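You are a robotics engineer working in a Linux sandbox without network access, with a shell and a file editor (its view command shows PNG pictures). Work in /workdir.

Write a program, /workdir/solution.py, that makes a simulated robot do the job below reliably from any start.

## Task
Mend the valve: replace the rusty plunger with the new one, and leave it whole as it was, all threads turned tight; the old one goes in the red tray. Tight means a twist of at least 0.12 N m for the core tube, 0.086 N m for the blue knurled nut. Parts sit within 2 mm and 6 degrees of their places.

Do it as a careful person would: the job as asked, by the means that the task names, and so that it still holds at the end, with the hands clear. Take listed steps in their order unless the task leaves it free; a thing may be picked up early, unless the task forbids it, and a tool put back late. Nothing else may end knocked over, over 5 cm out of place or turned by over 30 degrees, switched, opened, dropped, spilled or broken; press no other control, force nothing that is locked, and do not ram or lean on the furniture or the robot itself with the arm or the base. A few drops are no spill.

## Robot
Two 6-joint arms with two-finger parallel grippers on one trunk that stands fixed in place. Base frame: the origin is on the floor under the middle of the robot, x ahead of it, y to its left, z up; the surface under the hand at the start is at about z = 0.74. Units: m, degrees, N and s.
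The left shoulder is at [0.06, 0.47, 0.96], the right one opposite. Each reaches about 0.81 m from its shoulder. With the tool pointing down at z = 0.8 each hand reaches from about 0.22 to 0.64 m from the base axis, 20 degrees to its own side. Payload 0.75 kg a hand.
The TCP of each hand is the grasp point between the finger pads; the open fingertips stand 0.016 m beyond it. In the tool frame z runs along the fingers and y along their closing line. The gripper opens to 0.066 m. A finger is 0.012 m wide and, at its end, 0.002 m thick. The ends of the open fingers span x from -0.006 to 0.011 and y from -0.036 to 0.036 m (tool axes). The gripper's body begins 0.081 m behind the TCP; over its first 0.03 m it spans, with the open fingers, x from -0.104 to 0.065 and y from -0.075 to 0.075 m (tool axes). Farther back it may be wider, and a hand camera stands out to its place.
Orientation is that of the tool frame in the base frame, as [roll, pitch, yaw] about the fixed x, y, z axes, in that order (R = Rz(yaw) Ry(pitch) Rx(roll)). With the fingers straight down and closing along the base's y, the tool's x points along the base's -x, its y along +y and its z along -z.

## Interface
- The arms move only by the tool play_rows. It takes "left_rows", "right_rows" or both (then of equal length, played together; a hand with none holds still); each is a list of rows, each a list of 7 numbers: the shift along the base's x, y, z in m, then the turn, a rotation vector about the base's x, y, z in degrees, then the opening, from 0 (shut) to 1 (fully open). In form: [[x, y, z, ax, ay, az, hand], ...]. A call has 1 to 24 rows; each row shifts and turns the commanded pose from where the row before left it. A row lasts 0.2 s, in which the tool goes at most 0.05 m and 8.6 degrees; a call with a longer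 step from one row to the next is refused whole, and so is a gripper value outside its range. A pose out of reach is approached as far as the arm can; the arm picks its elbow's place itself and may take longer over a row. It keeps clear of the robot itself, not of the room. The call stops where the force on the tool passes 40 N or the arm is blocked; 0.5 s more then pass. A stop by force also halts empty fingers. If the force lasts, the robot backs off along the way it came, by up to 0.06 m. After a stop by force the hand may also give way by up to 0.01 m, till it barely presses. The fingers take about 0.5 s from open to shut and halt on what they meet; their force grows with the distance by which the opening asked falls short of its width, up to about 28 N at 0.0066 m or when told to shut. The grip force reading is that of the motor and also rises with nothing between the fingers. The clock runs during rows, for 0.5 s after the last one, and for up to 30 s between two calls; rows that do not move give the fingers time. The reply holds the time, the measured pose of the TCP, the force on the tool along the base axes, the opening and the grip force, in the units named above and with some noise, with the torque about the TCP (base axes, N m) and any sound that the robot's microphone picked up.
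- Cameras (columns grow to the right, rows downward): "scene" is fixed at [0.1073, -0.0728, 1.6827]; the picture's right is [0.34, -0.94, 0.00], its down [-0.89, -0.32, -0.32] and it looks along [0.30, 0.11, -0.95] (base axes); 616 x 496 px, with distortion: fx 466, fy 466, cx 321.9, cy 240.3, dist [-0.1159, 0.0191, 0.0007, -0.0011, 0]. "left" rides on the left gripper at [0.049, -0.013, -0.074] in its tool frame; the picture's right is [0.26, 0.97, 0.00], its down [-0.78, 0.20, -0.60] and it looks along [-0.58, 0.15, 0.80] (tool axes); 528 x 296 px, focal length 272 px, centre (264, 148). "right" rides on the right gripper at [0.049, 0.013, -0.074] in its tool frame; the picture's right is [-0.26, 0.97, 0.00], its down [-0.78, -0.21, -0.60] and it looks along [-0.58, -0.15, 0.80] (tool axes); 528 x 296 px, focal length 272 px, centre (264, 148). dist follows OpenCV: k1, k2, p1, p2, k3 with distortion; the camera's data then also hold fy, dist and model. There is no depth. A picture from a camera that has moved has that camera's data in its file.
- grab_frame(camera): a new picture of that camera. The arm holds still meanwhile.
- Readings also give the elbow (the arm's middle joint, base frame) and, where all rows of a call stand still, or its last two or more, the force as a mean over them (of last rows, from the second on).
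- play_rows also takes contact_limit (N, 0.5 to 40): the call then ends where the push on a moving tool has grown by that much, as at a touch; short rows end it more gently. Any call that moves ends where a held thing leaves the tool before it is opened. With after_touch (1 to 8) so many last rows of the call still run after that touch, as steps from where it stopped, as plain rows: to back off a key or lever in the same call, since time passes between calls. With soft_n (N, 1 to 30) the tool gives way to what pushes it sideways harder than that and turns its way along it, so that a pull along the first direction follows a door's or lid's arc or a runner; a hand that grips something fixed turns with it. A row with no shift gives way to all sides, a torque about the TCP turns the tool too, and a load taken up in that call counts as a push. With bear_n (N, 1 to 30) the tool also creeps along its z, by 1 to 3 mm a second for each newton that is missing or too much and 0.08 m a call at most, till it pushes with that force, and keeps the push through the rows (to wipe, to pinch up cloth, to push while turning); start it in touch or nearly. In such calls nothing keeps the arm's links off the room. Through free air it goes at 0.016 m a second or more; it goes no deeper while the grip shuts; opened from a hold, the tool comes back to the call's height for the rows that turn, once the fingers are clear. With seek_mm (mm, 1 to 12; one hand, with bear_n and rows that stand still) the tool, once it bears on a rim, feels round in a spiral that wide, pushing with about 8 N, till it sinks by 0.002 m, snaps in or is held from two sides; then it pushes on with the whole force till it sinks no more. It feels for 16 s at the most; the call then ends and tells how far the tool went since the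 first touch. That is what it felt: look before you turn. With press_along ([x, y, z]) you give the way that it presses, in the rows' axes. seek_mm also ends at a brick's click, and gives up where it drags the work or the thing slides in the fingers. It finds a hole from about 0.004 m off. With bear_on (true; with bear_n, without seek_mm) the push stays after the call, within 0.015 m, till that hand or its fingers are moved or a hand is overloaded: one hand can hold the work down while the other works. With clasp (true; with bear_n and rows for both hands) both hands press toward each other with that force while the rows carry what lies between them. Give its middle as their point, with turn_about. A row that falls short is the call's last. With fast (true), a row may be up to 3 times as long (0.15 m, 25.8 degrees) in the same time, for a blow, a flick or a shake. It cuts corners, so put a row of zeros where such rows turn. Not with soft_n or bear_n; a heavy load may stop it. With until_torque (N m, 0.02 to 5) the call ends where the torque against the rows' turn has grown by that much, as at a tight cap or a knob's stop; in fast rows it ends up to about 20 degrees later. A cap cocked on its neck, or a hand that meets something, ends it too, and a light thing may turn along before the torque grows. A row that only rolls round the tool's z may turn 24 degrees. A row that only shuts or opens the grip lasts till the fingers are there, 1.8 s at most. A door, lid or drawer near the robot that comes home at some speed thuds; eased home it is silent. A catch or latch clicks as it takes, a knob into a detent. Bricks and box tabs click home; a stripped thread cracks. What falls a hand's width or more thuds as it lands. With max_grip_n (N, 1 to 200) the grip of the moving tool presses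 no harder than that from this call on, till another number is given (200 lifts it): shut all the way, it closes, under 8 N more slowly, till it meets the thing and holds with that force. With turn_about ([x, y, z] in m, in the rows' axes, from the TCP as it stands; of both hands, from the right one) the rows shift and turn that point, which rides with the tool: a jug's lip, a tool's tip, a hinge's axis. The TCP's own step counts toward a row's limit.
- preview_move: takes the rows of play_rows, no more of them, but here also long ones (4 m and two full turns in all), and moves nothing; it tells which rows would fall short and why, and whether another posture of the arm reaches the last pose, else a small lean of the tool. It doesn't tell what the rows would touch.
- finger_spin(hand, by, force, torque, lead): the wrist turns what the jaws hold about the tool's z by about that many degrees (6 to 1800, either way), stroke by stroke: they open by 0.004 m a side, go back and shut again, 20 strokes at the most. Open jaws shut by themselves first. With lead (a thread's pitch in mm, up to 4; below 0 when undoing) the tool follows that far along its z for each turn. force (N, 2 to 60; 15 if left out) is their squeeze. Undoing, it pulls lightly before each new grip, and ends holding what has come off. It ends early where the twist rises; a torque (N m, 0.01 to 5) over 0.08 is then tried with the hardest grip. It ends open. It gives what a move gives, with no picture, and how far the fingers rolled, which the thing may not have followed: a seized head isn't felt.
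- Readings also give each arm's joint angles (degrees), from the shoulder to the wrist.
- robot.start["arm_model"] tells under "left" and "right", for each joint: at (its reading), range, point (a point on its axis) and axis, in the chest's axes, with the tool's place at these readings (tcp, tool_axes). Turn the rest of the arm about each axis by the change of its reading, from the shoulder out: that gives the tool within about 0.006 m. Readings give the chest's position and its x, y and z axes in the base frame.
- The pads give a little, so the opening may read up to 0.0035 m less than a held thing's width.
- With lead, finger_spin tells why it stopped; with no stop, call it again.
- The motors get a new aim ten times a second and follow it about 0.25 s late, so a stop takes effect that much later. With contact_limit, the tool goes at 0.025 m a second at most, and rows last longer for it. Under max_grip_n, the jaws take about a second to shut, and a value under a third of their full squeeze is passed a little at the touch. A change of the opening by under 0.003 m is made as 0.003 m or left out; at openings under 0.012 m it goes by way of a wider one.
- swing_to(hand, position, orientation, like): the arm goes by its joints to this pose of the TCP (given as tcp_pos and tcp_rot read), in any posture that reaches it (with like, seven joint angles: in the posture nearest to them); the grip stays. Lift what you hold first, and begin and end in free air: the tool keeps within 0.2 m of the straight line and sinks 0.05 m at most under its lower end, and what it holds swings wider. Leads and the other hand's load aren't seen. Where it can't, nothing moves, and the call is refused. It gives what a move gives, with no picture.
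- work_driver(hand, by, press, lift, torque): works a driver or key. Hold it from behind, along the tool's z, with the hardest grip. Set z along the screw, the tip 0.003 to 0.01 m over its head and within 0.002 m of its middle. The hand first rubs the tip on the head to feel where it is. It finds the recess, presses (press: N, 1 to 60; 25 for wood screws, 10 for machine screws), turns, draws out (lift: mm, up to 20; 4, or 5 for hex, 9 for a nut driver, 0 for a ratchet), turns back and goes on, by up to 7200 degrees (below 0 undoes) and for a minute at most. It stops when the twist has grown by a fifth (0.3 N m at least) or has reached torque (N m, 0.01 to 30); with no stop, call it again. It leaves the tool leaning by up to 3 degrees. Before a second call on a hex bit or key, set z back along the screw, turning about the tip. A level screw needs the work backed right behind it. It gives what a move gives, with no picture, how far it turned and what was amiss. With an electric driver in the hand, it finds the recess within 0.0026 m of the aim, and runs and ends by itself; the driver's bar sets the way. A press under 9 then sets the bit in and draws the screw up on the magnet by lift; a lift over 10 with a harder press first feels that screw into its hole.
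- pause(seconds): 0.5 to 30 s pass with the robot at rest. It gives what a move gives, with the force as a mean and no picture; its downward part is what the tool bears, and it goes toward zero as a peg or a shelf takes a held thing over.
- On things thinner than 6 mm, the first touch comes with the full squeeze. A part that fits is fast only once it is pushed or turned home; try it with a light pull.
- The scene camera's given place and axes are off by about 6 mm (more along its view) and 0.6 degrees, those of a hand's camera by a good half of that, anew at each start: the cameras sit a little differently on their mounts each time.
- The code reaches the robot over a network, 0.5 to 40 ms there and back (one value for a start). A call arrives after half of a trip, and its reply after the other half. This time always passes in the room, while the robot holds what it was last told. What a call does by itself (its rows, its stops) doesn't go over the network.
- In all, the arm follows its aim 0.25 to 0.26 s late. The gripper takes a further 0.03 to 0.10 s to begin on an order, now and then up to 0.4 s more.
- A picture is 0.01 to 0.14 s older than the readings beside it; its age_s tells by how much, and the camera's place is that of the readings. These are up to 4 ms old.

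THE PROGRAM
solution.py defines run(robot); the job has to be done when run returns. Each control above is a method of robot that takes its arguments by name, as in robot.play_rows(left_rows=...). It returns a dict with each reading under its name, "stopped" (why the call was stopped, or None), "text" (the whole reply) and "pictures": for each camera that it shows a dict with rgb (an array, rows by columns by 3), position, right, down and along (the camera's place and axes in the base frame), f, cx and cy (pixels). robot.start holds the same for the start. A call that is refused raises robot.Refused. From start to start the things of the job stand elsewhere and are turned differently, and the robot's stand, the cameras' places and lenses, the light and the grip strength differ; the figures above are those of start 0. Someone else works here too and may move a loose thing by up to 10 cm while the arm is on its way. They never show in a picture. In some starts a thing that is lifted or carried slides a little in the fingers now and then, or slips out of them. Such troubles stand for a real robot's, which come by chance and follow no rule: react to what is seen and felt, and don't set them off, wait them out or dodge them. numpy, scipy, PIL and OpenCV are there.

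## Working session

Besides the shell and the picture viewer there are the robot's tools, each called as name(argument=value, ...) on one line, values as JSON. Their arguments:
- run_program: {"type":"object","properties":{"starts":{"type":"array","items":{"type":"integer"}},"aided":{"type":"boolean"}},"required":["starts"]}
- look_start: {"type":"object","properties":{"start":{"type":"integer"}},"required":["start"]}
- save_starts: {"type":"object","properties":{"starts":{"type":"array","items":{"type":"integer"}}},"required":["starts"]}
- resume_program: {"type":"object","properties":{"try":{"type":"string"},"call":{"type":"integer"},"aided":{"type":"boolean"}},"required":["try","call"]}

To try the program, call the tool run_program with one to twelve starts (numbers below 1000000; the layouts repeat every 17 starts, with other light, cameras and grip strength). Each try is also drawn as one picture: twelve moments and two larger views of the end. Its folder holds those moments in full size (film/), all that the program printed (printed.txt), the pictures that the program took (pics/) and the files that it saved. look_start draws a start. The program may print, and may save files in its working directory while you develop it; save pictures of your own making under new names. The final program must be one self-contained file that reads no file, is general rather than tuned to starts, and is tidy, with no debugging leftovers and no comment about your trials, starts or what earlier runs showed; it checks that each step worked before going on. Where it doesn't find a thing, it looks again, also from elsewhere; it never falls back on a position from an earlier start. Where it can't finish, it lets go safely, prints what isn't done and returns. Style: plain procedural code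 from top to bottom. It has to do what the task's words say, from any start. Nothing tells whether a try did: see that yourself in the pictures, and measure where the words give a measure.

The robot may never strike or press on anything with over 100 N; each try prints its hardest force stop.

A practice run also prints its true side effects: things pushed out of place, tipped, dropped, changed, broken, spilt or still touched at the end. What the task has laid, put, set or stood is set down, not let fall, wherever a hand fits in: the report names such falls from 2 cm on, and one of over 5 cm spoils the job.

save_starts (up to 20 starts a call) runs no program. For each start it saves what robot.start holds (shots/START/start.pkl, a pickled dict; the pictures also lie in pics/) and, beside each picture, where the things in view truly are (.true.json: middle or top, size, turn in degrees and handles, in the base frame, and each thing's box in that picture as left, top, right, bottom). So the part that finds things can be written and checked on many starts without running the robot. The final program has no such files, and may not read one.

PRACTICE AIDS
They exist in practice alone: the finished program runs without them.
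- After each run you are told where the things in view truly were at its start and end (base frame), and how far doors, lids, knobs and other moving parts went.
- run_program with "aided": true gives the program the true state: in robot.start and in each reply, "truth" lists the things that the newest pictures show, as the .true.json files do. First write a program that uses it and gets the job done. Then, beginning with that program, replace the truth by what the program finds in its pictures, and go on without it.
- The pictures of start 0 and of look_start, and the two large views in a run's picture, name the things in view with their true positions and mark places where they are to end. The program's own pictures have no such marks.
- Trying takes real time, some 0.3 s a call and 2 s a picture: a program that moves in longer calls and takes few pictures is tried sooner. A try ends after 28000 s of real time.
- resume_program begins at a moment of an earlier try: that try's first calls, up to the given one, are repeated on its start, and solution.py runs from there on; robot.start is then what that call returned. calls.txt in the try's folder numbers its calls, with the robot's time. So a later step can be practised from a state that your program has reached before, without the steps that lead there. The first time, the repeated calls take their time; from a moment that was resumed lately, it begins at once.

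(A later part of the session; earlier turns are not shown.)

```bash
cd /workdir; cat src/40_bench.py src/50_finding.py
```

```text
# ---------------------------------------------------------------- what is known of the bench

CELL = 5 * MM


def new_thing(name, solids, colour, **more):
    """A loose thing.

    `colour` tells its pixels by their redness, blueness and lightness against the table's. `period` is the turn about
    its axis after which it looks the same again, and `rests` are the turns, in degrees, with which it can lie still.
    """
    corners = np.concatenate([solid.corners for solid in solids] + [np.zeros((1, 3))])
    thing = SimpleNamespace(name=name, solids=solids, colour=colour, corners=corners, height=corners[:, 2].max(),
                            period=0, rests=[0 * X], seat=None, seated=False, pose=None, last_seen=None)
    vars(thing).update(more)
    return thing


def new_part(name, solids, colour, seat, entry, guided, slack, width, tip, **more):
    """A part of the valve.

    In mm: the height of its seat; how far above that it first meets the valve, from where a bore guides it, and from
    where it finds its own way; its width between the fingers, and how high up the fingertips take it.
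    """
    usual = dict(seat=pose(Z * seat * MM), entry=entry * MM, guided=guided * MM, slack=slack * MM, width=width * MM,
                 tip=tip * MM, rests=[0 * X, 90 * Y], squeeze=200, thread=None, spin=0.0, seated=True, fitted=False)
    return new_thing(name, solids, colour, **{**usual, **more})


def new_thread(length, width, tip, twist):
    """In mm: its length, and the width and height of the grip that turns it. The twist to reach, in N m."""
    return SimpleNamespace(length=length * MM, width=width * MM, tip=tip * MM, twist=twist, out=0.0, idle=[0.08])


def new_job(robot):
    def reddish(red, blue, light):
        return (red > 0.18) & (blue < 0)

    def steel(red, blue, light):
        return (red < 0.22) & (abs(blue) < 0.2)

    job = SimpleNamespace(
        arm=new_arm(robot, "left"), valve=None, held=None, hold=None,
        nut=new_part("nut", NUT, lambda red, blue, light: blue > 0.1, 113, 11, 0, 11.5, 28, 3,
                     thread=new_thread(9, 28, 3, 0.14)),
        coil=new_part("coil", COIL, lambda red, blue, light: light < -0.4, 74, 50, 35, 16, 38.5, 9,
                      period=360 * DEG, rests=[0 * X, -90 * Y, 180 * Y, 90 * X, -90 * X]),
        tube=new_part("core tube", TUBE, lambda red, blue, light: blue < 0.15, 56, 41, 21, 7, 17.6, 28,
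                      period=60 * DEG, rests=[0 * X, 103.6 * Y], thread=new_thread(4.3, 36, 9, 0.3)),
        spring=new_part("spring", SPRING, reddish, 80, 8, 4, 4, 12.1, 4.5, squeeze=10),
        old=new_part("rusty plunger", PLUNGER, reddish, 42, 16, 10, 7, 13.9, 24),
        new=new_part("new plunger", PLUNGER, steel, 42, 16, 10, 7, 13.9, 24, seated=False,
                     rests=[0 * X, 90 * Y, 180 * Y]),
        tray=new_thing("red tray", TRAY, lambda red, blue, light: red > 0.3, period=180 * DEG),
        holder=new_thing("plunger holder", HOLDER, steel, period=90 * DEG))
    job.things = [job.nut, job.coil, job.tube, job.spring, job.old, job.new, job.tray, job.holder]
    return job


def table(job):
    return job.valve[2, 3]


def middle(thing, frame):
    return place(frame, Z * thing.height / 2)


def upright(frame):
    return frame[2, 2] > 0.94


def outward(job, point):
    """The heading from the shoulder to a point."""
    return heading(point - job.arm.points[1])


def seat_of(thing, valve):
    """Where a part sits in a valve, as far as it is turned and screwed on."""
    out = np.clip(thing.thread.out, 0, thing.thread.length) if thing.thread else 0
    return valve @ thing.seat @ pose(Z * out, Z * thing.spin)


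def whereabouts(job, thing):
    return seat_of(thing, job.valve) if thing.seated else thing.pose


def standing_about(job, but=None):
    """The solids of the valve's body and of all things that rest at known places, but one."""
    things = [thing for thing in job.things if thing is not but and whereabouts(job, thing) is not None]
    return moved(BODY, job.valve) + [solid for thing in things for solid in moved(thing.solids, whereabouts(job, thing))]


def view_for(job, thing, view):
    """The view, with all that may hide the thing as its blockers."""
    view.blockers = view.fingers + standing_about(job, thing)
    if job.held is not None and job.held is not thing:
        view.blockers += moved(job.held.solids, view.tool @ job.hold)
    return view


def distance_to(solids, points):
    """At least how far points are from the nearest of some solids; inside one, below zero."""
    return np.min([(points @ solid.planes[:, :3].T + solid.planes[:, 3]).max(-1) for solid in solids], axis=0)


def within(frame, point, half_size):
    """Whether a point is over a rectangle, in mm, round a thing's middle."""
    return frame is not None and np.all(abs(place(inverse(frame), point)[:2]) < np.array(half_size) * MM)


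def floor_under(job, point):
    """The height of what a thing would rest on there: the valve's plate, the tray, the holder or the table."""
    if within(job.valve, point, [70, 40]):
        return table(job) + 7.5 * MM
    return table(job) + 4 * MM * (within(job.tray.pose, point, [47, 35]) or within(job.holder.pose, point, [24, 24]))


def table_like(job, colour):
    """Where colours are the table's; in shadow it is darker and greener."""
    red, blue, light = np.moveaxis(colour[..., :3] - job.table_colour, -1, 0)
    return (red < 0.04) & (red > -0.18) & (abs(blue) < 0.06) & (light > -0.9)


def map_table(job, views):
    """Work out from the views which cells round the valve are bare table."""
    steps = np.arange(-0.45, 0.45, CELL)
    job.cells = job.valve[:3, 3] + np.stack(np.meshgrid(steps, steps, [0], indexing="ij"), -1)[:, :, 0]
    near = np.linalg.norm(job.cells - job.valve[:3, 3], axis=2) < 0.15
    seen, shown = [], []
    for view in views:
        pixels = project(view, job.cells)
        covered = silhouette(view, view_for(job, None, view).blockers, 3).astype(np.float32)
        seen.append(in_picture(view, pixels) & (sample(covered, pixels) == 0))
        shown.append(sample(colours(view), pixels))
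    seen, shown = np.array(seen), np.array(shown)
    job.table_colour = np.median(shown[seen & near], axis=0)[:3]
    bare = (seen & table_like(job, shown)).sum(0) > 0.35 * seen.sum(0)
    bare |= distance_to(standing_about(job), job.cells + Z * 4 * MM) < 10 * MM
    labels = cv2.connectedComponents(cv2.morphologyEx(bare.astype(np.uint8), cv2.MORPH_OPEN, np.ones((7, 7))))[1]
    job.bare = labels == np.bincount(labels[near & (labels > 0)]).argmax()
    clutter = ~job.bare & (job.cells[..., 0] > PLATFORM.corners[:, 0].max() + 0.03)
    job.into_clutter = spread_from(clutter) - spread_from(~clutter)


def spread_from(mask):
    """How far each cell of a mask is from its edge."""
    return cv2.distanceTransform(mask.astype(np.uint8), cv2.DIST_L2, 5) * CELL


def at_cells(job, values, points):
    index = np.round((points[..., :2] - job.cells[0, 0, :2]) / CELL).astype(int).clip(0, len(values) - 1)
    return values[index[..., 0], index[..., 1]]


def hand_points(opening):
    """Points on the outside of the fingers, the gripper's body and the wrist, in the tool's frame."""
    points = [[x, side * (opening / 2 / MM + y), 16 - up] for side in (1, -1) for up in (0, 6, 14, 25, 38, 52, 70)
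              for x in (-1.4 - 0.35 * up, 8.6 + 0.2 * up) for y in (0, 2 + 0.4 * up)]
    points += [[x, y, z] for x in np.linspace(-104, 65, 9) for y in np.linspace(-75, 75, 7) for z in (-81, -111)]
    points += [[*corner, z] for corner in polygon(90, 8) for z in (-150, -190, -230)]
    return np.array(points) * MM


def crowding(job, tool, local, but=None):
    """How badly points of the hand lack room at a pose: 0 with ample room, 1 where one touches something.

    Whatever isn't bare table is taken as a hill that rises steeply from its edge.
    """
    points, wanted = place(tool, local), 4 * MM + 0.25 * (16 * MM - local[:, 2]).clip(0, 0.1)
    height = points[:, 2] - table(job)
    hill = np.maximum(np.maximum(height - 0.02, 0) / 2.5 - at_cells(job, job.into_clutter, points), height - 0.3)
    room = np.minimum(distance_to(standing_about(job, but) + [PLATFORM], points), hill)
    return max(np.max(1 - np.minimum(room, 3 * height) / wanted), 0)


def awkwardness(job, tool, local, but=None, wrist=0.0):
    """The cost of a pose of the hand; over 4 it is out of the question. `wrist` is the last joint's preferred angle."""
    arm = job.arm
    joints, miss = posture(arm, tool)
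    to_limits = np.minimum(joints - arm.limits[:, 0], arm.limits[:, 1] - joints)[[0, 1, 3, 4, 5]].min()
    return (4 * crowding(job, tool, local, but) ** 2 + 200 * (max(stretch(arm, tool) - REACH, 0) + miss)
            + 20 * max(10 * DEG - to_limits, 0) + 8 * max(30 * DEG - joints[4], 0) + 0.3 * abs(joints[5] - wrist))


def free_spots(job):
    """Places on the table with room for a part and the hand, the best first and well apart."""
    from_valve = np.linalg.norm(job.cells - job.valve[:3, 3], axis=2)
    from_shoulder = np.linalg.norm((job.cells - job.arm.points[1])[..., :2], axis=2)
    room = np.min([spread_from(job.bare) - 0.01, distance_to(standing_about(job), job.cells + Z * 4 * MM) - 0.01,
                   from_valve - 0.085, job.cells[..., 0] - PLATFORM.corners[:, 0].max() - 0.04,
                   0.6 - from_shoulder, from_shoulder - 0.22], axis=0)
    merit, spots = np.minimum(room, 0.05) + 0.3 * np.minimum(spread_from(job.bare), 0.1) - 0.1 * from_valve, []
    for _ in range(6):
        spots.append(job.cells[np.unravel_index(merit.argmax(), merit.shape)])
        merit[np.linalg.norm(job.cells - spots[-1], axis=2) < 0.05] = -1
    return spots


# ---------------------------------------------------------------- getting about

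def load_points(job):
    """Points on the outside of the hand and of what it holds."""
    if job.held is None:
        return hand_points(FULL_OPENING)
    return np.r_[hand_points(job.arm.opening), place(job.hold, job.held.corners)]


def above(job, tool, height):
    """The pose, raised if need be till the hand and its load are at a height."""
    return shifted(tool, Z * max(height - place(tool, load_points(job))[:, 2].min(), 0))


def aloft(job, tool):
    """The pose, raised till the hand and its load pass over everything."""
    tops = [solid.corners[:, 2].max() for solid in standing_about(job)]
    return above(job, tool, max(table(job) + 0.07, *tops) + 0.018)


def travel(job, tool):
    """Go up, across and down to a pose."""
    for stop in (aloft(job, job.arm.tool), aloft(job, tool), tool):
        if np.linalg.norm(step_between(job.arm.tool, stop)) > 3 * MM:
            move(job.arm, stop)


def view_from(job, tool):
    """A view from a pose, with empty fingers wide open."""
    if job.held is None and job.arm.grip < 1:
        travel(job, aloft(job, job.arm.tool))
        set_jaws(job.arm, FULL_OPENING)
    travel(job, tool)
    return look(job.arm)


def viewpoints(job, point, distance, count, but=None):
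    """Poses with room for the hand from which the camera sees a point, from well different sides."""
    arm, yaws = job.arm, np.arange(-150, 151, 30) * DEG
    tools = [eyeing(arm, point, outward(job, point) + yaw, distance) for yaw in yaws]
    costs = np.array([awkwardness(job, tool, load_points(job)) + 2 * hidden(
        point[None], (tool @ arm.mount)[:3, 3], standing_about(job, but), 0)[0] for tool in tools])
    chosen = []
    while len(chosen) < count and costs.min() < 4:
        chosen.append(costs.argmin())
        costs += 1.5 * np.exp(-(wrapped(yaws - yaws[chosen[-1]]) / (60 * DEG)) ** 2)
        costs[chosen[-1]] = np.inf
    return [tools[k] for k in sorted(chosen)]


def vantage(job, tool, point, but=None):
    """A pose from which the camera sees a point: the given one, drawn back a little if need be, or else another."""
    for back in (0, 0.03, 0.06):
        drawn = in_reach(job.arm, shifted(tool, level(heading(tool[:3, 0])) * back), reach=FULL_REACH)
        camera = drawn @ job.arm.mount
        _, down, along = place(inverse(camera), point)
        if down > -0.47 * along and not hidden(point[None], camera[:3, 3], standing_about(job, but), 0)[0]:
            return drawn
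    return (viewpoints(job, point, 0.2, 1, but) + [tool])[0]


# ---------------------------------------------------------------- finding things

ON_FLOOR = [4 * MM, 4 * MM, 0.6 * MM, 0.3 * DEG, 0.3 * DEG, 12 * DEG]
IN_VALVE = [0.4 * MM, 0.4 * MM, 1.5 * MM, 0.5 * DEG, 0.5 * DEG, 5 * DEG]


def unexplained(job, view):
    """The pixels that show neither the table, the valve's plate, the tray nor anything known; and the known ones."""
    colour = colours(view)
    red, blue, _ = np.moveaxis(colour[..., :3] - job.table_colour, 2, 0)
    known = silhouette(view, [solid for solid in view.blockers if not solid.backdrop], 3)
    known |= silhouette(view, view.fingers, 6)
    backdrops = silhouette(view, [solid for solid in view.blockers if solid.backdrop]).astype(np.uint8)
    known |= cv2.morphologyEx(backdrops, cv2.MORPH_GRADIENT, np.ones((7, 7))) > 0
    plain = table_like(job, colour) & (abs(colour[..., 3]) < 0.11)
    plain = np.where(backdrops, (red > 0.3) & (blue > -0.25 * red), plain)
    plain = np.where(silhouette(view, moved(PLATE, job.valve)), blue > 0.1, plain)
    return ~plain & ~known, known


def coloured_like(job, thing, view):
    return thing.colour(*np.moveaxis(colours(view)[..., :3] - job.table_colour, 2, 0))


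def grounded(job, thing, turn, point):
    """The pose in which a thing, turned so, rests with its middle over a point."""
    floor = table(job) if thing.seat is None else floor_under(job, point)
    return shifted(turn, np.r_[(point - middle(thing, turn))[:2], floor - place(turn, thing.corners)[:, 2].min()])


def attitudes(thing):
    """For each way in which a thing can rest, its poses with all headings that look different."""
    rests = [pose(turn=rest * DEG) for rest in thing.rests]
    periods = [max(thing.period, 0.1) if abs(rest[2, 2]) > 0.9 else 2 * np.pi for rest in rests]
    return [[pose(turn=Z * yaw) @ rest for yaw in np.arange(0, period, 15 * DEG)]
            for rest, period in zip(rests, periods)]


def either_way(thing, frame):
    """The pose and, if the thing lies, the pose with its ends the other way round."""
    turned = pose(middle(thing, frame), Z * np.pi) @ pose(-middle(thing, frame)) @ frame
    return [frame] if abs(frame[2, 2]) > 0.9 else [frame, turned]


def stands_out(job, thing, frame, views, masks):
    """How well a thing's outline at a pose is filled with its colour and set off from what is round it (up to 1)."""
    solids, sums = moved(thing.solids, frame), np.zeros(4)
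    for view, (odd, known) in zip(views, masks):
        inside = silhouette(view, solids) & ~known
        ring = silhouette(view, solids, 9) & ~silhouette(view, solids, 4) & ~known
        sums += [(odd & coloured_like(job, thing, view))[inside].sum(), inside.sum(), odd[ring].sum(), ring.sum()]
    return sums[0] / (sums[1] + 60) - sums[2] / (sums[3] + 1)


def leads(job, thing, views):
    """Poses at which the views seem to show a thing, the likeliest first."""
    views = [view_for(job, thing, view) for view in views]
    masks = [unexplained(job, view) for view in views]
    size = np.ptp(thing.corners, axis=0)
    near_table, results = spread_from(~job.bare) < max(size) / 2 + 0.015, []
    for view, (odd, _) in zip(views, masks):
        for area, pixel in patches(odd & coloured_like(job, thing, view), 7):
            point = on_plane(view, pixel, table(job) + min(size) / 2)
            scale = view.focal / np.linalg.norm(point - view.camera[:3, 3])
            share = area / scale ** 2 / np.prod(np.sort(size)[1:])
            if not (0.08 < share < 2.2 and scale > 600 and at_cells(job, near_table, point)):
                continue
            for turns in attitudes(thing):
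                guesses = [grounded(job, thing, turn, point) for turn in turns]
                frame = match(view, thing.solids, guesses, int((max(size) / 3 + 0.01) * scale), ON_FLOOR).pose
                centre = middle(thing, frame)
                height = middle(thing, grounded(job, thing, frame, centre))[2]
                frame = shifted(frame, on_plane(view, project(view, centre), height) - centre)
                found = max((fit(views, thing.solids, guess, ON_FLOOR, 3) for guess in either_way(thing, frame)),
                            key=lambda found: found.score)
                found.merit = found.score * stands_out(job, thing, found.pose, views, masks)
                if distance_to(standing_about(job, thing), middle(thing, found.pose)) > 3 * MM:
                    results.append(found)
    distinct = []
    for found in sorted(results, key=lambda found: -found.merit):
        if all(np.linalg.norm(middle(thing, found.pose) - middle(thing, other.pose)) > 0.03 for other in distinct):
            distinct.append(found)
    return distinct


def seen_at(job, thing, view, frame, reach):
    """The pose of a thing if the view shows it within some pixels of where it is expected, else None."""
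    found = match(view_for(job, thing, view), thing.solids, [frame], reach, ON_FLOOR)
    found.merit = found.score * stands_out(job, thing, found.pose, [view], [unexplained(job, view)])
    return found.pose if convincing(found) else None


def convincing(found):
    return found.score > 0.33 and found.merit > 0.1


def examine(job, thing, point):
    """Look closely at a point from several sides. Gives whether the thing is there."""
    views = [view_from(job, tool) for tool in viewpoints(job, point, 0.19, 3)]
    for found in leads(job, thing, views)[:1]:
        if convincing(found):
            thing.pose = thing.last_seen = found.pose
            return True
    return False


def recognise(job, thing, views):
    """Follow up the likeliest leads of some views. Gives whether the thing was found."""
    return any(lead.merit > 0.06 and examine(job, thing, middle(thing, lead.pose))
               for lead in leads(job, thing, views)[:2])


def hunt(job, thing):
    """Search for a thing where it was last seen, then round the valve, then farther out."""
    centre = job.valve[:3, 3]
    ring = [centre + level(angle) * 0.22 for angle in np.arange(0, 360, 60) * DEG]
    places = [] if thing.last_seen is None else [np.r_[thing.last_seen[:2, 3], table(job)]]
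    for point in places + [centre] + [point for point in ring if at_cells(job, job.bare, point)]:
        if recognise(job, thing, [view_from(job, tool) for tool in viewpoints(job, point, 0.3, 4)]):
            return
    raise Setback(f"the {thing.name} is nowhere to be seen")


def valve_model(job):
    """The valve with the coil and nut if they are on it, without the coil's connector."""
    return BODY + [stacked(part.solids, seat_of(part, pose()))[0] for part in (job.coil, job.nut)
                   if part.seated and not (part.thread and part.thread.out > 0.5 * MM)]


def valve_view(job, view):
    """The view, with all that may hide the valve as its blockers."""
    blockers = view_for(job, None, view).blockers
    view.blockers = view.fingers + blockers[len(view.fingers) + len(BODY):]
    return view


def valve_in(job, view):
    """The valve's pose as this view shows it, which takes out what is left of the arm's errors hereabouts."""
    found = fit([valve_view(job, view)], valve_model(job), job.valve, [1.5 * MM] * 2 + [0.4 * MM] + [0.15 * DEG] * 3)
    return found.pose if found.score > 0.4 else job.valve


def match_seated(job, part, view, valve):
    """Fit a part at its seat, turned any way, and note how it is turned. Gives whether it is there."""
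    seat = seat_of(part, valve)
    guesses = [seat @ pose(turn=Z * spin) for spin in np.arange(0, max(part.period, 0.1), 6 * DEG)]
    found = match(view_for(job, part, view), part.solids, guesses, 1, IN_VALVE)
    there = found.score > 0.42 and np.linalg.norm(found.pose[:3, 3] - seat[:3, 3]) < 3 * MM
    if there:
        part.spin = heading((inverse(valve @ part.seat) @ found.pose)[:3, 0])
    return there


def in_valve(job, part):
    """Look whether a part sits in the valve."""
    for tool in viewpoints(job, middle(part, seat_of(part, job.valve)), 0.16, 2, part):
        view = view_from(job, tool)
        if match_seated(job, part, view, valve_in(job, view)):
            return True
    return False


def lose(thing, frame):
    thing.pose, thing.seated, thing.fitted, thing.last_seen = None, False, False, frame


def confirm(job, part):
    if not in_valve(job, part):
        lose(part, seat_of(part, job.valve))
        raise Setback(f"the {part.name} isn't in its place")


def locate(job, thing):
    """Find a thing whose place isn't known. A part that was last seen over the valve may have dropped back in."""
    if whereabouts(job, thing) is None:
        over_valve = thing.last_seen is not None and within(job.valve, thing.last_seen[:3, 3], [25, 25])
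        if thing.seat is not None and over_valve and in_valve(job, thing):
            thing.seated = True
        else:
            hunt(job, thing)


# ---------------------------------------------------------------- the first look round

def spot_valve(job, view):
    """The best fit of the valve to the brass-coloured patches of a view, or None."""
    red, blue, light = np.moveaxis(colours(view)[..., :3], 2, 0)
    fits = []
    for _, pixel in patches((red - blue > 0.35) & (red < 0.4) & (blue < -0.2) & (light > np.log(60)), 7)[:4]:
        there = on_plane(view, pixel, TABLE + 0.04) - Z * 0.04
        guesses = [pose(there, Z * yaw) for yaw in np.arange(0, 180, 10) * DEG]
        fits.append(match(view, valve_model(job), guesses, 22, [0.02] * 3 + [0.08] * 3))
    return max((found for found in fits if found.count > 100), key=lambda found: found.score, default=None)


def study_valve(job, guess):
    """Look at the valve from all round, and calibrate the arm on it. Gives the views, or None if it isn't there."""
    arm, views, sightings = job.arm, [], []
    job.valve = pose([*guess[:2, 3], TABLE], Z * heading(guess[:3, 0]))
    for yaw, distance in ((0, 0.33), (0, 0.25), (60, 0.21), (110, 0.2), (-55, 0.19), (-105, 0.2), (5, 0.17)):
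        centre = job.valve[:3, 3] + Z * 0.06
        views.append(view_from(job, eyeing(arm, centre, outward(job, centre) + yaw * DEG, distance)))
        guesses = [job.valve @ pose(turn=Z * turn * DEG) for turn in (-4, 0, 4)]
        found = match(views[-1], valve_model(job), guesses, 40, [0.01] * 3 + [0.06] * 3, False)
        if found.score > 0.46 and found.count > 150:
            sightings.append(sighting(views[-1], found))
            job.valve = calibrate(arm, sightings, job.valve)
        elif len(views) - len(sightings) > min(len(sightings), 2):
            return None
    return [placed(arm, view) for view in views]


def find_valve(job):
    """Scan the table from high up till the valve is found. Gives views of it."""
    arm = job.arm
    for bearing, radius in ((-45, 0.36), (-20, 0.36), (-70, 0.36), (-35, 0.28), (-55, 0.45), (5, 0.33)):
        move(arm, pointing([*(arm.points[1] + level(bearing * DEG) * radius)[:2], TABLE + 0.32], bearing * DEG))
        view = look(arm)
        if arm.fingers_mount is None:
            find_mount(arm, view)
        found = spot_valve(job, view)
        if arm.fingers_mount is not None and found is not None and found.score > 0.42:
            views = study_valve(job, found.pose)
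            if views is not None:
                return views
    raise Setback("the valve is nowhere to be seen")


def survey(job):
    """Find the valve, the way its coil faces, the free table and the things on it."""
    views = find_valve(job)
    seats = [pose(job.coil.seat[:3, 3], Z * quarter * np.pi / 2) for quarter in range(4)]
    views = [view_for(job, job.coil, view) for view in views]
    job.coil.seat = max(seats, key=lambda seat: fit(views, COIL, job.valve @ seat, [0.5 * MM] * 3 + [DEG] * 3).score)
    centre = job.valve[:3, 3] + Z * 0.22
    views += [view_from(job, in_reach(job.arm, pointing(centre, outward(job, centre) + yaw)))
              for yaw in np.arange(-150, 151, 60) * DEG]
    map_table(job, views)
    for thing in (job.tray, job.holder):
        for found in leads(job, thing, views)[:1]:
            if found.merit > 0.25:
                thing.pose = thing.last_seen = found.pose
    map_table(job, views)
    locate(job, job.tray)
    if not recognise(job, job.new, views):
        hunt(job, job.new)
    map_table(job, views)
```

```bash
cd /workdir; cat src/60_handling.py src/70_threads.py
```

```text
# ---------------------------------------------------------------- taking and placing

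PAD = np.array([3.6, 0, 12.5]) * MM  # the middle of the finger pads near their ends, in the tool's frame
LEANS = [0, 10, -10, 20, -20, 30, -30, 38, -38, 45, -45, 50, -50]  # in degrees
SLIGHT_LEANS = [0, 6, -6]  # enough to help a stretched arm
TIPPING_LEANS = [side * lean for lean in (45, 40, 50, 55, 135, 130, 140, 125) for side in (1, -1)]
WOUND = 160 * DEG  # the last joint's angle at either end of a turning stroke


def holding(part, lean):
    """A part's pose in the tool when the fingers take it with a lean against its axis."""
    pad = PAD * [0, 1, 1] if part.thread and not lean else PAD  # a part that is to be turned goes on the tool's axis
    return pose(pad, Y * (np.pi + lean)) @ pose(-Z * (part.tip + 3.5 * MM + 2.5 * MM * abs(np.sin(lean))))


def jaws_for(width):
    return min(width * 1.25 + 9 * MM, FULL_OPENING)


def all_round(point, turn=np.eye(3)):
    """Poses at a point with every heading."""
    return [pose(point, Z * yaw) @ pose(turn=turn) for yaw in np.arange(0, 360, 15) * DEG]


def resting(job, part, spot, turn):
    return [grounded(job, part, frame, spot) for frame in all_round(spot, turn)]


def plain_leans(frame):
    """The leans with which a part is taken from above and set down again as it is."""
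    tilt = np.degrees(np.arccos(frame[2, 2].clip(-1, 1)))
    return LEANS if upright(frame) else [side * (tilt + lean) for lean in LEANS[:5] for side in (1, -1)]


def sides(job, part, frame):
    """The turns of a part in the hand that bring sides of it between the fingers which they can get at."""
    spins = [pose(turn=Z * spin * DEG) for spin in range(0, 360, 15 if upright(frame) and part is not job.coil else 180)]
    if abs(frame[2, 1]) > 0.9:  # it lies on one of its usual sides, so it is taken by its ends
        centre = pose(Z * part.height / 2)
        return [spin @ centre @ pose(turn=np.array([Y, Z, X])) @ inverse(centre) for spin in spins]
    return spins


def best_place(job, part, hold, frames, wrist=0.0, later=()):
    """Of the poses at which a part may be put, the one that best suits its hold and one of some later ones.

    Gives its cost and the pose.
    """
    points = hand_points(jaws_for(part.width))

    def cost(frame, hold):
        tool = frame @ inverse(hold)
        too_deep = np.clip(table(job) + 2 * MM - place(tool, points)[:, 2].min(), 0, 5 * MM)
        return awkwardness(job, shifted(tool, Z * too_deep), points, part, wrist)

    costs = [max(cost(frame, hold), min((cost(frame, other) for other in later), default=0)) for frame in frames]
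    return min(costs), frames[np.argmin(costs)]


def best_hold(job, part, goals, leans, wrist=0.0):
    """The hold that suits both where a part is and where it is to go: its cost and the hold."""
    frame, points, best = whereabouts(job, part), hand_points(jaws_for(part.width)), (np.inf, None)
    others = standing_about(job, part)

    def cost_of_taking(hold):
        tool = frame @ inverse(hold)
        eye = (shifted(tool, Z * 0.03) @ job.arm.mount)[:3, 3]
        unseen = hidden(place(frame, Z * part.height * np.c_[[0.5, 0.75, 1]]), eye, others, 0).mean()
        return awkwardness(job, tool, points, part) + 2 * unseen * (not part.seated)

    for lean in np.array(leans) * DEG:
        leaning = (0.6 + 2 * abs(np.sin(lean))) * (upright(frame) and lean != 0)
        if leaning < best[0] - 0.3:
            holds = [holding(part, lean) @ side for side in sides(job, part, frame)]
            for cost, hold in sorted(((cost_of_taking(hold), hold) for hold in holds), key=lambda pair: pair[0])[:2]:
                if cost + leaning < best[0]:
                    cost += leaning + best_place(job, part, hold, goals, wrist)[0]
                    best = (cost, hold) if cost < best[0] else best
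    return best


def sighted(job, thing, view, reach):
    """The pose in a view of a thing that is to be taken or filled."""
    if thing.seated:
        return seat_of(thing, valve_in(job, view))
    frame = seen_at(job, thing, view, thing.pose, reach)
    if frame is None:
        lose(thing, thing.pose)
        raise Setback(f"the {thing.name} is not where it was")
    thing.pose = thing.last_seen = frame
    return frame


def shut_on(job, part, width):
    """Shut the jaws, and give whether they hold something of a width."""
    set_jaws(job.arm, 0, max_grip_n=part.squeeze)
    set_jaws(job.arm, 0)
    return width - 3.2 * MM < job.arm.opening < width + 1.5 * MM


def lift(job, part, hold):
    """Draw a part that the fingers have taken with a hold straight up and out of where it was."""
    arm, rise = job.arm, part.entry + 6 * MM if part.seated else 12 * MM
    lose(part, arm.tool @ hold)
    job.held, job.hold = part, shifted(hold, -Y * middle(part, hold)[1])
    if part.thread:
        part.thread.out = part.thread.length
    move(arm, shifted(arm.tool, Z * rise), speed=6 * MM)


def grasp(job, part, hold):
    """Shut the fingers on a part, looking at it on the way down. Gives the hold as it has turned out."""
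    arm, frame = job.arm, whereabouts(job, part)
    if not part.seated:
        over = vantage(job, aloft(job, frame @ inverse(hold)), middle(part, frame), part)
        frame = sighted(job, part, view_from(job, over), 15)
    travel(job, aloft(job, frame @ inverse(hold)))
    set_jaws(arm, jaws_for(part.width))
    move(arm, above(job, frame @ inverse(hold), place(frame, part.corners)[:, 2].max() + 10 * MM), still=2)
    frame = sighted(job, part, look(arm), 8)
    tool = above(job, frame @ inverse(hold), place(frame, part.corners)[:, 2].min() + 1.5 * MM)
    tool = in_reach(arm, tool, PAD, FULL_REACH)
    if lower(arm, tool, PAD) > 4 * MM:
        lose(part, frame)
        raise Setback(f"the fingers met something on their way down to the {part.name}")
    settle(arm, tool, PAD, within=0.8 * MM, height=1.8 * MM, tries=4)
    if not shut_on(job, part, part.width):
        lose(part, frame)
        raise Setback(f"the fingers missed the {part.name}")
    actual = inverse(arm.tool) @ frame
    hold = nudged(hold, step_between(hold, actual) * np.eye(6)[4])  # the pads square the part, but for its lean
    return shifted(hold, middle(part, actual) - middle(part, hold))


def take(job, part, hold):
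    lift(job, part, grasp(job, part, hold))


def check_hold(job, view):
    """Find how the held part sits in the fingers now: it may have slid or swivelled between the pads."""
    part, spread = job.held, [1.2 * MM, 0.3 * MM, 1.2 * MM, 0.2 * DEG, 1.0 * DEG, 0.1 * DEG]
    local = SimpleNamespace(**{**vars(view), "camera": job.arm.mount, "blockers": moved(fingers(view.opening), pose())})
    if part is job.spring:
        local.image, local.maps = filled_red(view.image), None
    down = -view.tool[2, :3]

    def merit(score, hold):
        change = step_between(job.hold, hold)
        slide = middle(part, hold) - middle(part, job.hold)
        return score - 0.3 * np.linalg.norm(change[3:]) - 5 * np.linalg.norm(slide) - 10 * np.linalg.norm(
            np.cross(slide, down))

    swivelled = [pose(PAD + down * slide, Y * turn) @ pose(-PAD) @ job.hold
                 for turn in np.arange(-40, 41, 8) * DEG for slide in np.arange(-4, 17, 4) * MM]
    guesses = sorted(search(local, part.solids, swivelled, 6), key=lambda guess: -merit(*guess))[:4]
    fits = [fit([local], part.solids, shifted(guess, -Y * middle(part, guess)[1]), spread)
            for guess in [job.hold] + [guess for _, guess in guesses]]
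    found = max(fits, key=lambda found: merit(found.score, found.pose))
    if found.score > 0.22:
        job.hold = found.pose
    return found.score > 0.22


def hover(job, frame):
    """Carry the held part to where the camera sees a pose that it is to have, and look how it is held. Gives the view."""
    view = view_from(job, vantage(job, aloft(job, frame @ inverse(job.hold)), middle(job.held, frame)))
    check_hold(job, view)
    return view


def release(job):
    """Open the fingers and take them up clear of the part."""
    arm = job.arm
    let_go(arm, jaws_for(arm.opening))
    job.held = None
    move(arm, shifted(arm.tool, Z * 0.02), speed=7 * MM)


def put_down(job, frame):
    """Lower the held part to a pose until it rests there, let go, and see that it has stayed."""
    arm, part = job.arm, job.held
    tool = frame @ inverse(job.hold)
    travel(job, shifted(tool, Z * 0.028))
    gap = lower(arm, shifted(tool, -Z * 7 * MM), job.hold[:3, 3], careful=12 * MM, press=3.5)
    if gap > 15 * MM:
        raise Setback(f"the {part.name} met something on its way down")
    part.pose = grounded(job, part, arm.tool @ job.hold, middle(part, arm.tool @ job.hold))
    release(job)
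    move(arm, above(job, arm.tool, place(part.pose, part.corners)[:, 2].max() + 10 * MM), still=2)
    sighted(job, part, look(arm), 8)


def is_clear(job, view, spot):
    """Whether a view shows bare table round a spot."""
    odd, _ = unexplained(job, view_for(job, None, view))
    disc = silhouette(view, moved([prism(polygon(56), 0, 1)], pose(spot)))
    return odd[disc].sum() < 0.08 * disc.sum()


def resting_turn(job):
    """The turn with which the held part can be set down: upright, or as near to that as its hold allows."""
    rests = [pose(turn=rest * DEG) for rest in job.held.rests]
    return min(rests, key=lambda rest: max((rest @ inverse(job.hold))[2, 2], -0.5))[:3, :3]


def park(job):
    """Set the held part down on a free spot so that it is handy to take again."""
    part, turn, choices = job.held, resting_turn(job), []
    if upright(turn):
        later = [holding(part, 0) @ pose(turn=Z * np.arctan2(*job.hold[1, :2]))]
    else:
        later = [holding(part, lean * DEG) @ side for lean in (50, -50, 135, -135) for side in sides(job, part, turn)]
    for rank, spot in enumerate(free_spots(job)):
        cost, frame = best_place(job, part, job.hold, resting(job, part, spot, turn), later=later)
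        choices.append((cost + 0.15 * rank, spot, frame))
    choices.sort(key=lambda choice: choice[0])
    clear = (frame for cost, spot, frame in choices if cost < 5 and is_clear(job, hover(job, frame), spot))
    put_down(job, next(clear, choices[0][2]))


def shift(job, part):
    """Move a part that is awkward to take to a free spot. One that isn't upright is tipped a step toward that.

    To tip it, the hand leans one way as it takes the part and the other way as it sets it down.
    """
    spot, cost = free_spots(job)[0], np.inf
    if part.pose[2, 2] < -0.9 and not part.period:
        part.pose = best_place(job, part, holding(part, 135 * DEG), all_round(part.pose[:3, 3], part.pose[:3, :3]))[1]
    if not upright(part.pose):
        turn = part.rests[1] * DEG * (part.pose[2, 2] < -0.9 or abs(part.pose[2, 1]) > 0.9)
        cost, hold = best_hold(job, part, resting(job, part, spot, turn), TIPPING_LEANS)
    if cost > 5:
        hold = best_hold(job, part, resting(job, part, spot, part.pose[:3, :3]), plain_leans(part.pose))[1]
    take(job, part, hold)
    park(job)
    if not examine(job, part, middle(part, part.pose)):
        lose(part, part.pose)
        raise Setback(f"the {part.name} hasn't stayed where it was put")


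def fetch(job, part, goals, leans, wrist=0.0):
    """Pick a part up with a hold that suits its goal, shifting it first where that needs it."""
    for shifts in range(5):
        if upright(whereabouts(job, part)):
            cost, hold = best_hold(job, part, goals, leans, wrist)
            tool = whereabouts(job, part) @ inverse(hold)
            handy = awkwardness(job, tool, hand_points(jaws_for(part.width)), part) < 2.2
            if part.seated or handy or shifts and cost < 6:
                return take(job, part, hold)
        shift(job, part)
    raise Setback(f"the {part.name} can't be taken the right way")


def seats_for(job, part):
    """The poses that a part may have in the valve."""
    seat = job.valve @ part.seat
    return [seat] if part is job.coil else all_round(seat[:3, 3])


def askew(job):
    """Whether the held part has slid too far out of the hold that it was taken with to be fitted."""
    part, tilt = job.held, np.arccos(-job.hold[2, 2])
    if part.thread:
        return tilt > 5 * DEG or abs(middle(part, job.hold)[0]) > 2.5 * MM
    return tilt > 12 * DEG


def insert(job):
    """Lower the held part into the valve as far as it goes without turning."""
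    arm, part = job.arm, job.held
    frame = best_place(job, part, job.hold, seats_for(job, part), WOUND if part.thread else 0)[1]
    seen = check_hold(job, view_from(job, aloft(job, frame @ inverse(job.hold))))
    for aside in [0 * X] + [level(angle) * 1.3 * MM for angle in np.array([0, 180, 90, 270]) * DEG]:
        over = shifted(frame @ inverse(job.hold), Z * (part.entry + 9 * MM))
        move(arm, in_reach(arm, over, reach=FULL_REACH), still=2)
        view = look(arm)
        if not (check_hold(job, view) or seen) or askew(job):
            raise Setback(f"the {part.name} has slid in the fingers")
        there = shifted(valve_in(job, view) @ inverse(job.valve) @ frame, aside)
        bottom = job.hold[:3, 3]
        gap = lower(arm, in_reach(arm, there @ inverse(job.hold), bottom, FULL_REACH), bottom,
                    careful=part.entry + 2 * MM, guided=part.guided, press=5)
        if gap < part.slack:
            job.held, part.seated, part.spin = None, True, heading((inverse(job.valve @ part.seat) @ frame)[:3, 0])
            return
    raise Setback(f"the {part.name} doesn't go in")


def square_coil(job):
    """Turn the coil on the tube to face the way it did at first."""
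    coil, seat = job.coil, job.valve @ job.coil.seat
    hold = grasp(job, coil, best_hold(job, coil, [seat], [0])[1])
    there = job.arm.tool @ hold @ pose(turn=-Z * coil.spin)
    settle(job.arm, there @ inverse(hold), within=2 * MM, height=2 * MM, tries=3)
    nudge(job.arm, job.arm.aim + wrist_swing(job.arm, there @ inverse(hold), PAD, sideways=False))
    release(job)
# ---------------------------------------------------------------- threads

PITCH = 1.5 * MM


def turn_part(job, part, angle):
    """Turn a threaded part, out with a positive angle, while the hand follows the thread."""
    rise = PITCH * angle / (2 * np.pi)
    part.thread.out += rise
    roll(job.arm, angle, rise)


def grip_thread(job, part, wrist):
    """Shut the jaws on a threaded part in the valve with the wrist wound to one end. Gives the part's pose."""
    arm, thread = job.arm, part.thread

    def grip_at(frame, yaw):
        return in_reach(arm, pointing(frame[:3, 3] + Z * (thread.tip + 16 * MM), yaw), reach=FULL_REACH)

    frame = seat_of(part, job.valve)
    tool = grip_at(frame, outward(job, frame[:3, 3]) + wrist)
    if np.linalg.norm(tool[:3, 3] - arm.tool[:3, 3]) > 5 * MM:
        travel(job, aloft(job, tool))
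        set_jaws(arm, jaws_for(thread.width))
        lower(arm, tool)
    roll(arm, wrist - arm.joints[5])
    view = look(arm)
    valve, yaw = valve_in(job, view), heading(-arm.tool[:3, 0])
    if part.period:
        match_seated(job, part, view, valve)
        way = np.sign(wrist)
        yaw -= way * ((way * (yaw - heading(seat_of(part, valve)[:3, 1])) + 4 * DEG) % part.period - 4 * DEG)
    frame = seat_of(part, valve)
    settle(arm, grip_at(frame, yaw), within=0.7 * MM)
    if not shut_on(job, part, thread.width):
        raise Setback(f"the fingers didn't get a proper grip on the {part.name}")
    return frame


def comes_off(arm):
    """Pull lightly, and give whether what the hand holds rises with it, rather than sliding in the fingers."""
    nudge(arm, arm.joints + SAG)
    before = arm.tool
    move(arm, shifted(before, Z * 8 * MM), speed=4 * MM)
    risen = arm.tool[2, 3] - before[2, 3]
    return risen > 7.5 * MM or risen > 2.5 * MM and force(arm)[2] > -7


def unscrew(job, part):
    """Undo a threaded part stroke by stroke, and lift it off."""
    arm, thread = job.arm, part.thread
    for _ in range(int(thread.length / PITCH * 2) + 4):
        frame = grip_thread(job, part, -WOUND)
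        hold = inverse(arm.tool) @ frame
        turn_part(job, part, WOUND - arm.joints[5])
        if thread.out > thread.length - PITCH and comes_off(arm):
            return lift(job, part, hold)
        let_go(arm, jaws_for(thread.width))
    raise Setback(f"the {part.name} doesn't come off")


def stroke_in(job, part, nearly_tight):
    """Screw in for one stroke, by small steps near the seat. Gives how far it went till the twist was reached, or None."""
    arm, thread = job.arm, part.thread
    first, centre, twists = arm.joints[5], arm.tool[:2, 3], [0, 0]
    while arm.joints[5] > 2 * DEG - WOUND and np.linalg.norm(arm.tool[:2, 3] - centre) < 5 * MM:
        far = thread.out > 1.3 * MM
        step = 2 * DEG if twists[-1] > 0.07 or nearly_tight else 55 * DEG if far else 7 * DEG
        turn_part(job, part, -min(step, arm.joints[5] + WOUND))
        reading = arm.reply[arm.hand + "_torque"][2]
        twists.append(reading - np.median(thread.idle))
        if far:
            thread.idle.append(reading)
        if min(twists[-2:]) > thread.twist or twists[-1] > thread.twist + 0.15:
            return first - arm.joints[5]
    return None


def tighten(job, part):
    """Screw a part in till a fresh grip meets the twist at once."""
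    went = None
    for _ in range(int(part.thread.length / PITCH * 2) + 6):
        grip_thread(job, part, WOUND)
        went = stroke_in(job, part, went is not None)
        let_go(job.arm, jaws_for(part.thread.width))
        if went is not None and went < 15 * DEG:
            part.thread.out = 0.0
            return
    raise Setback(f"the {part.name} doesn't come tight")


def slacken(job, part):
    grip_thread(job, part, -WOUND)
    turn_part(job, part, np.pi)
    let_go(job.arm, jaws_for(part.thread.width))


def start_thread(job, part):
    """Turn a part that has just been set on its thread, and try whether the thread has caught."""
    arm = job.arm
    part.thread.out, hold = part.thread.length, job.hold
    turn_part(job, part, -WOUND - arm.joints[5])
    if comes_off(arm):
        lift(job, part, hold)
        raise Setback(f"the thread of the {part.name} didn't catch")
    let_go(arm, jaws_for(part.thread.width))
```

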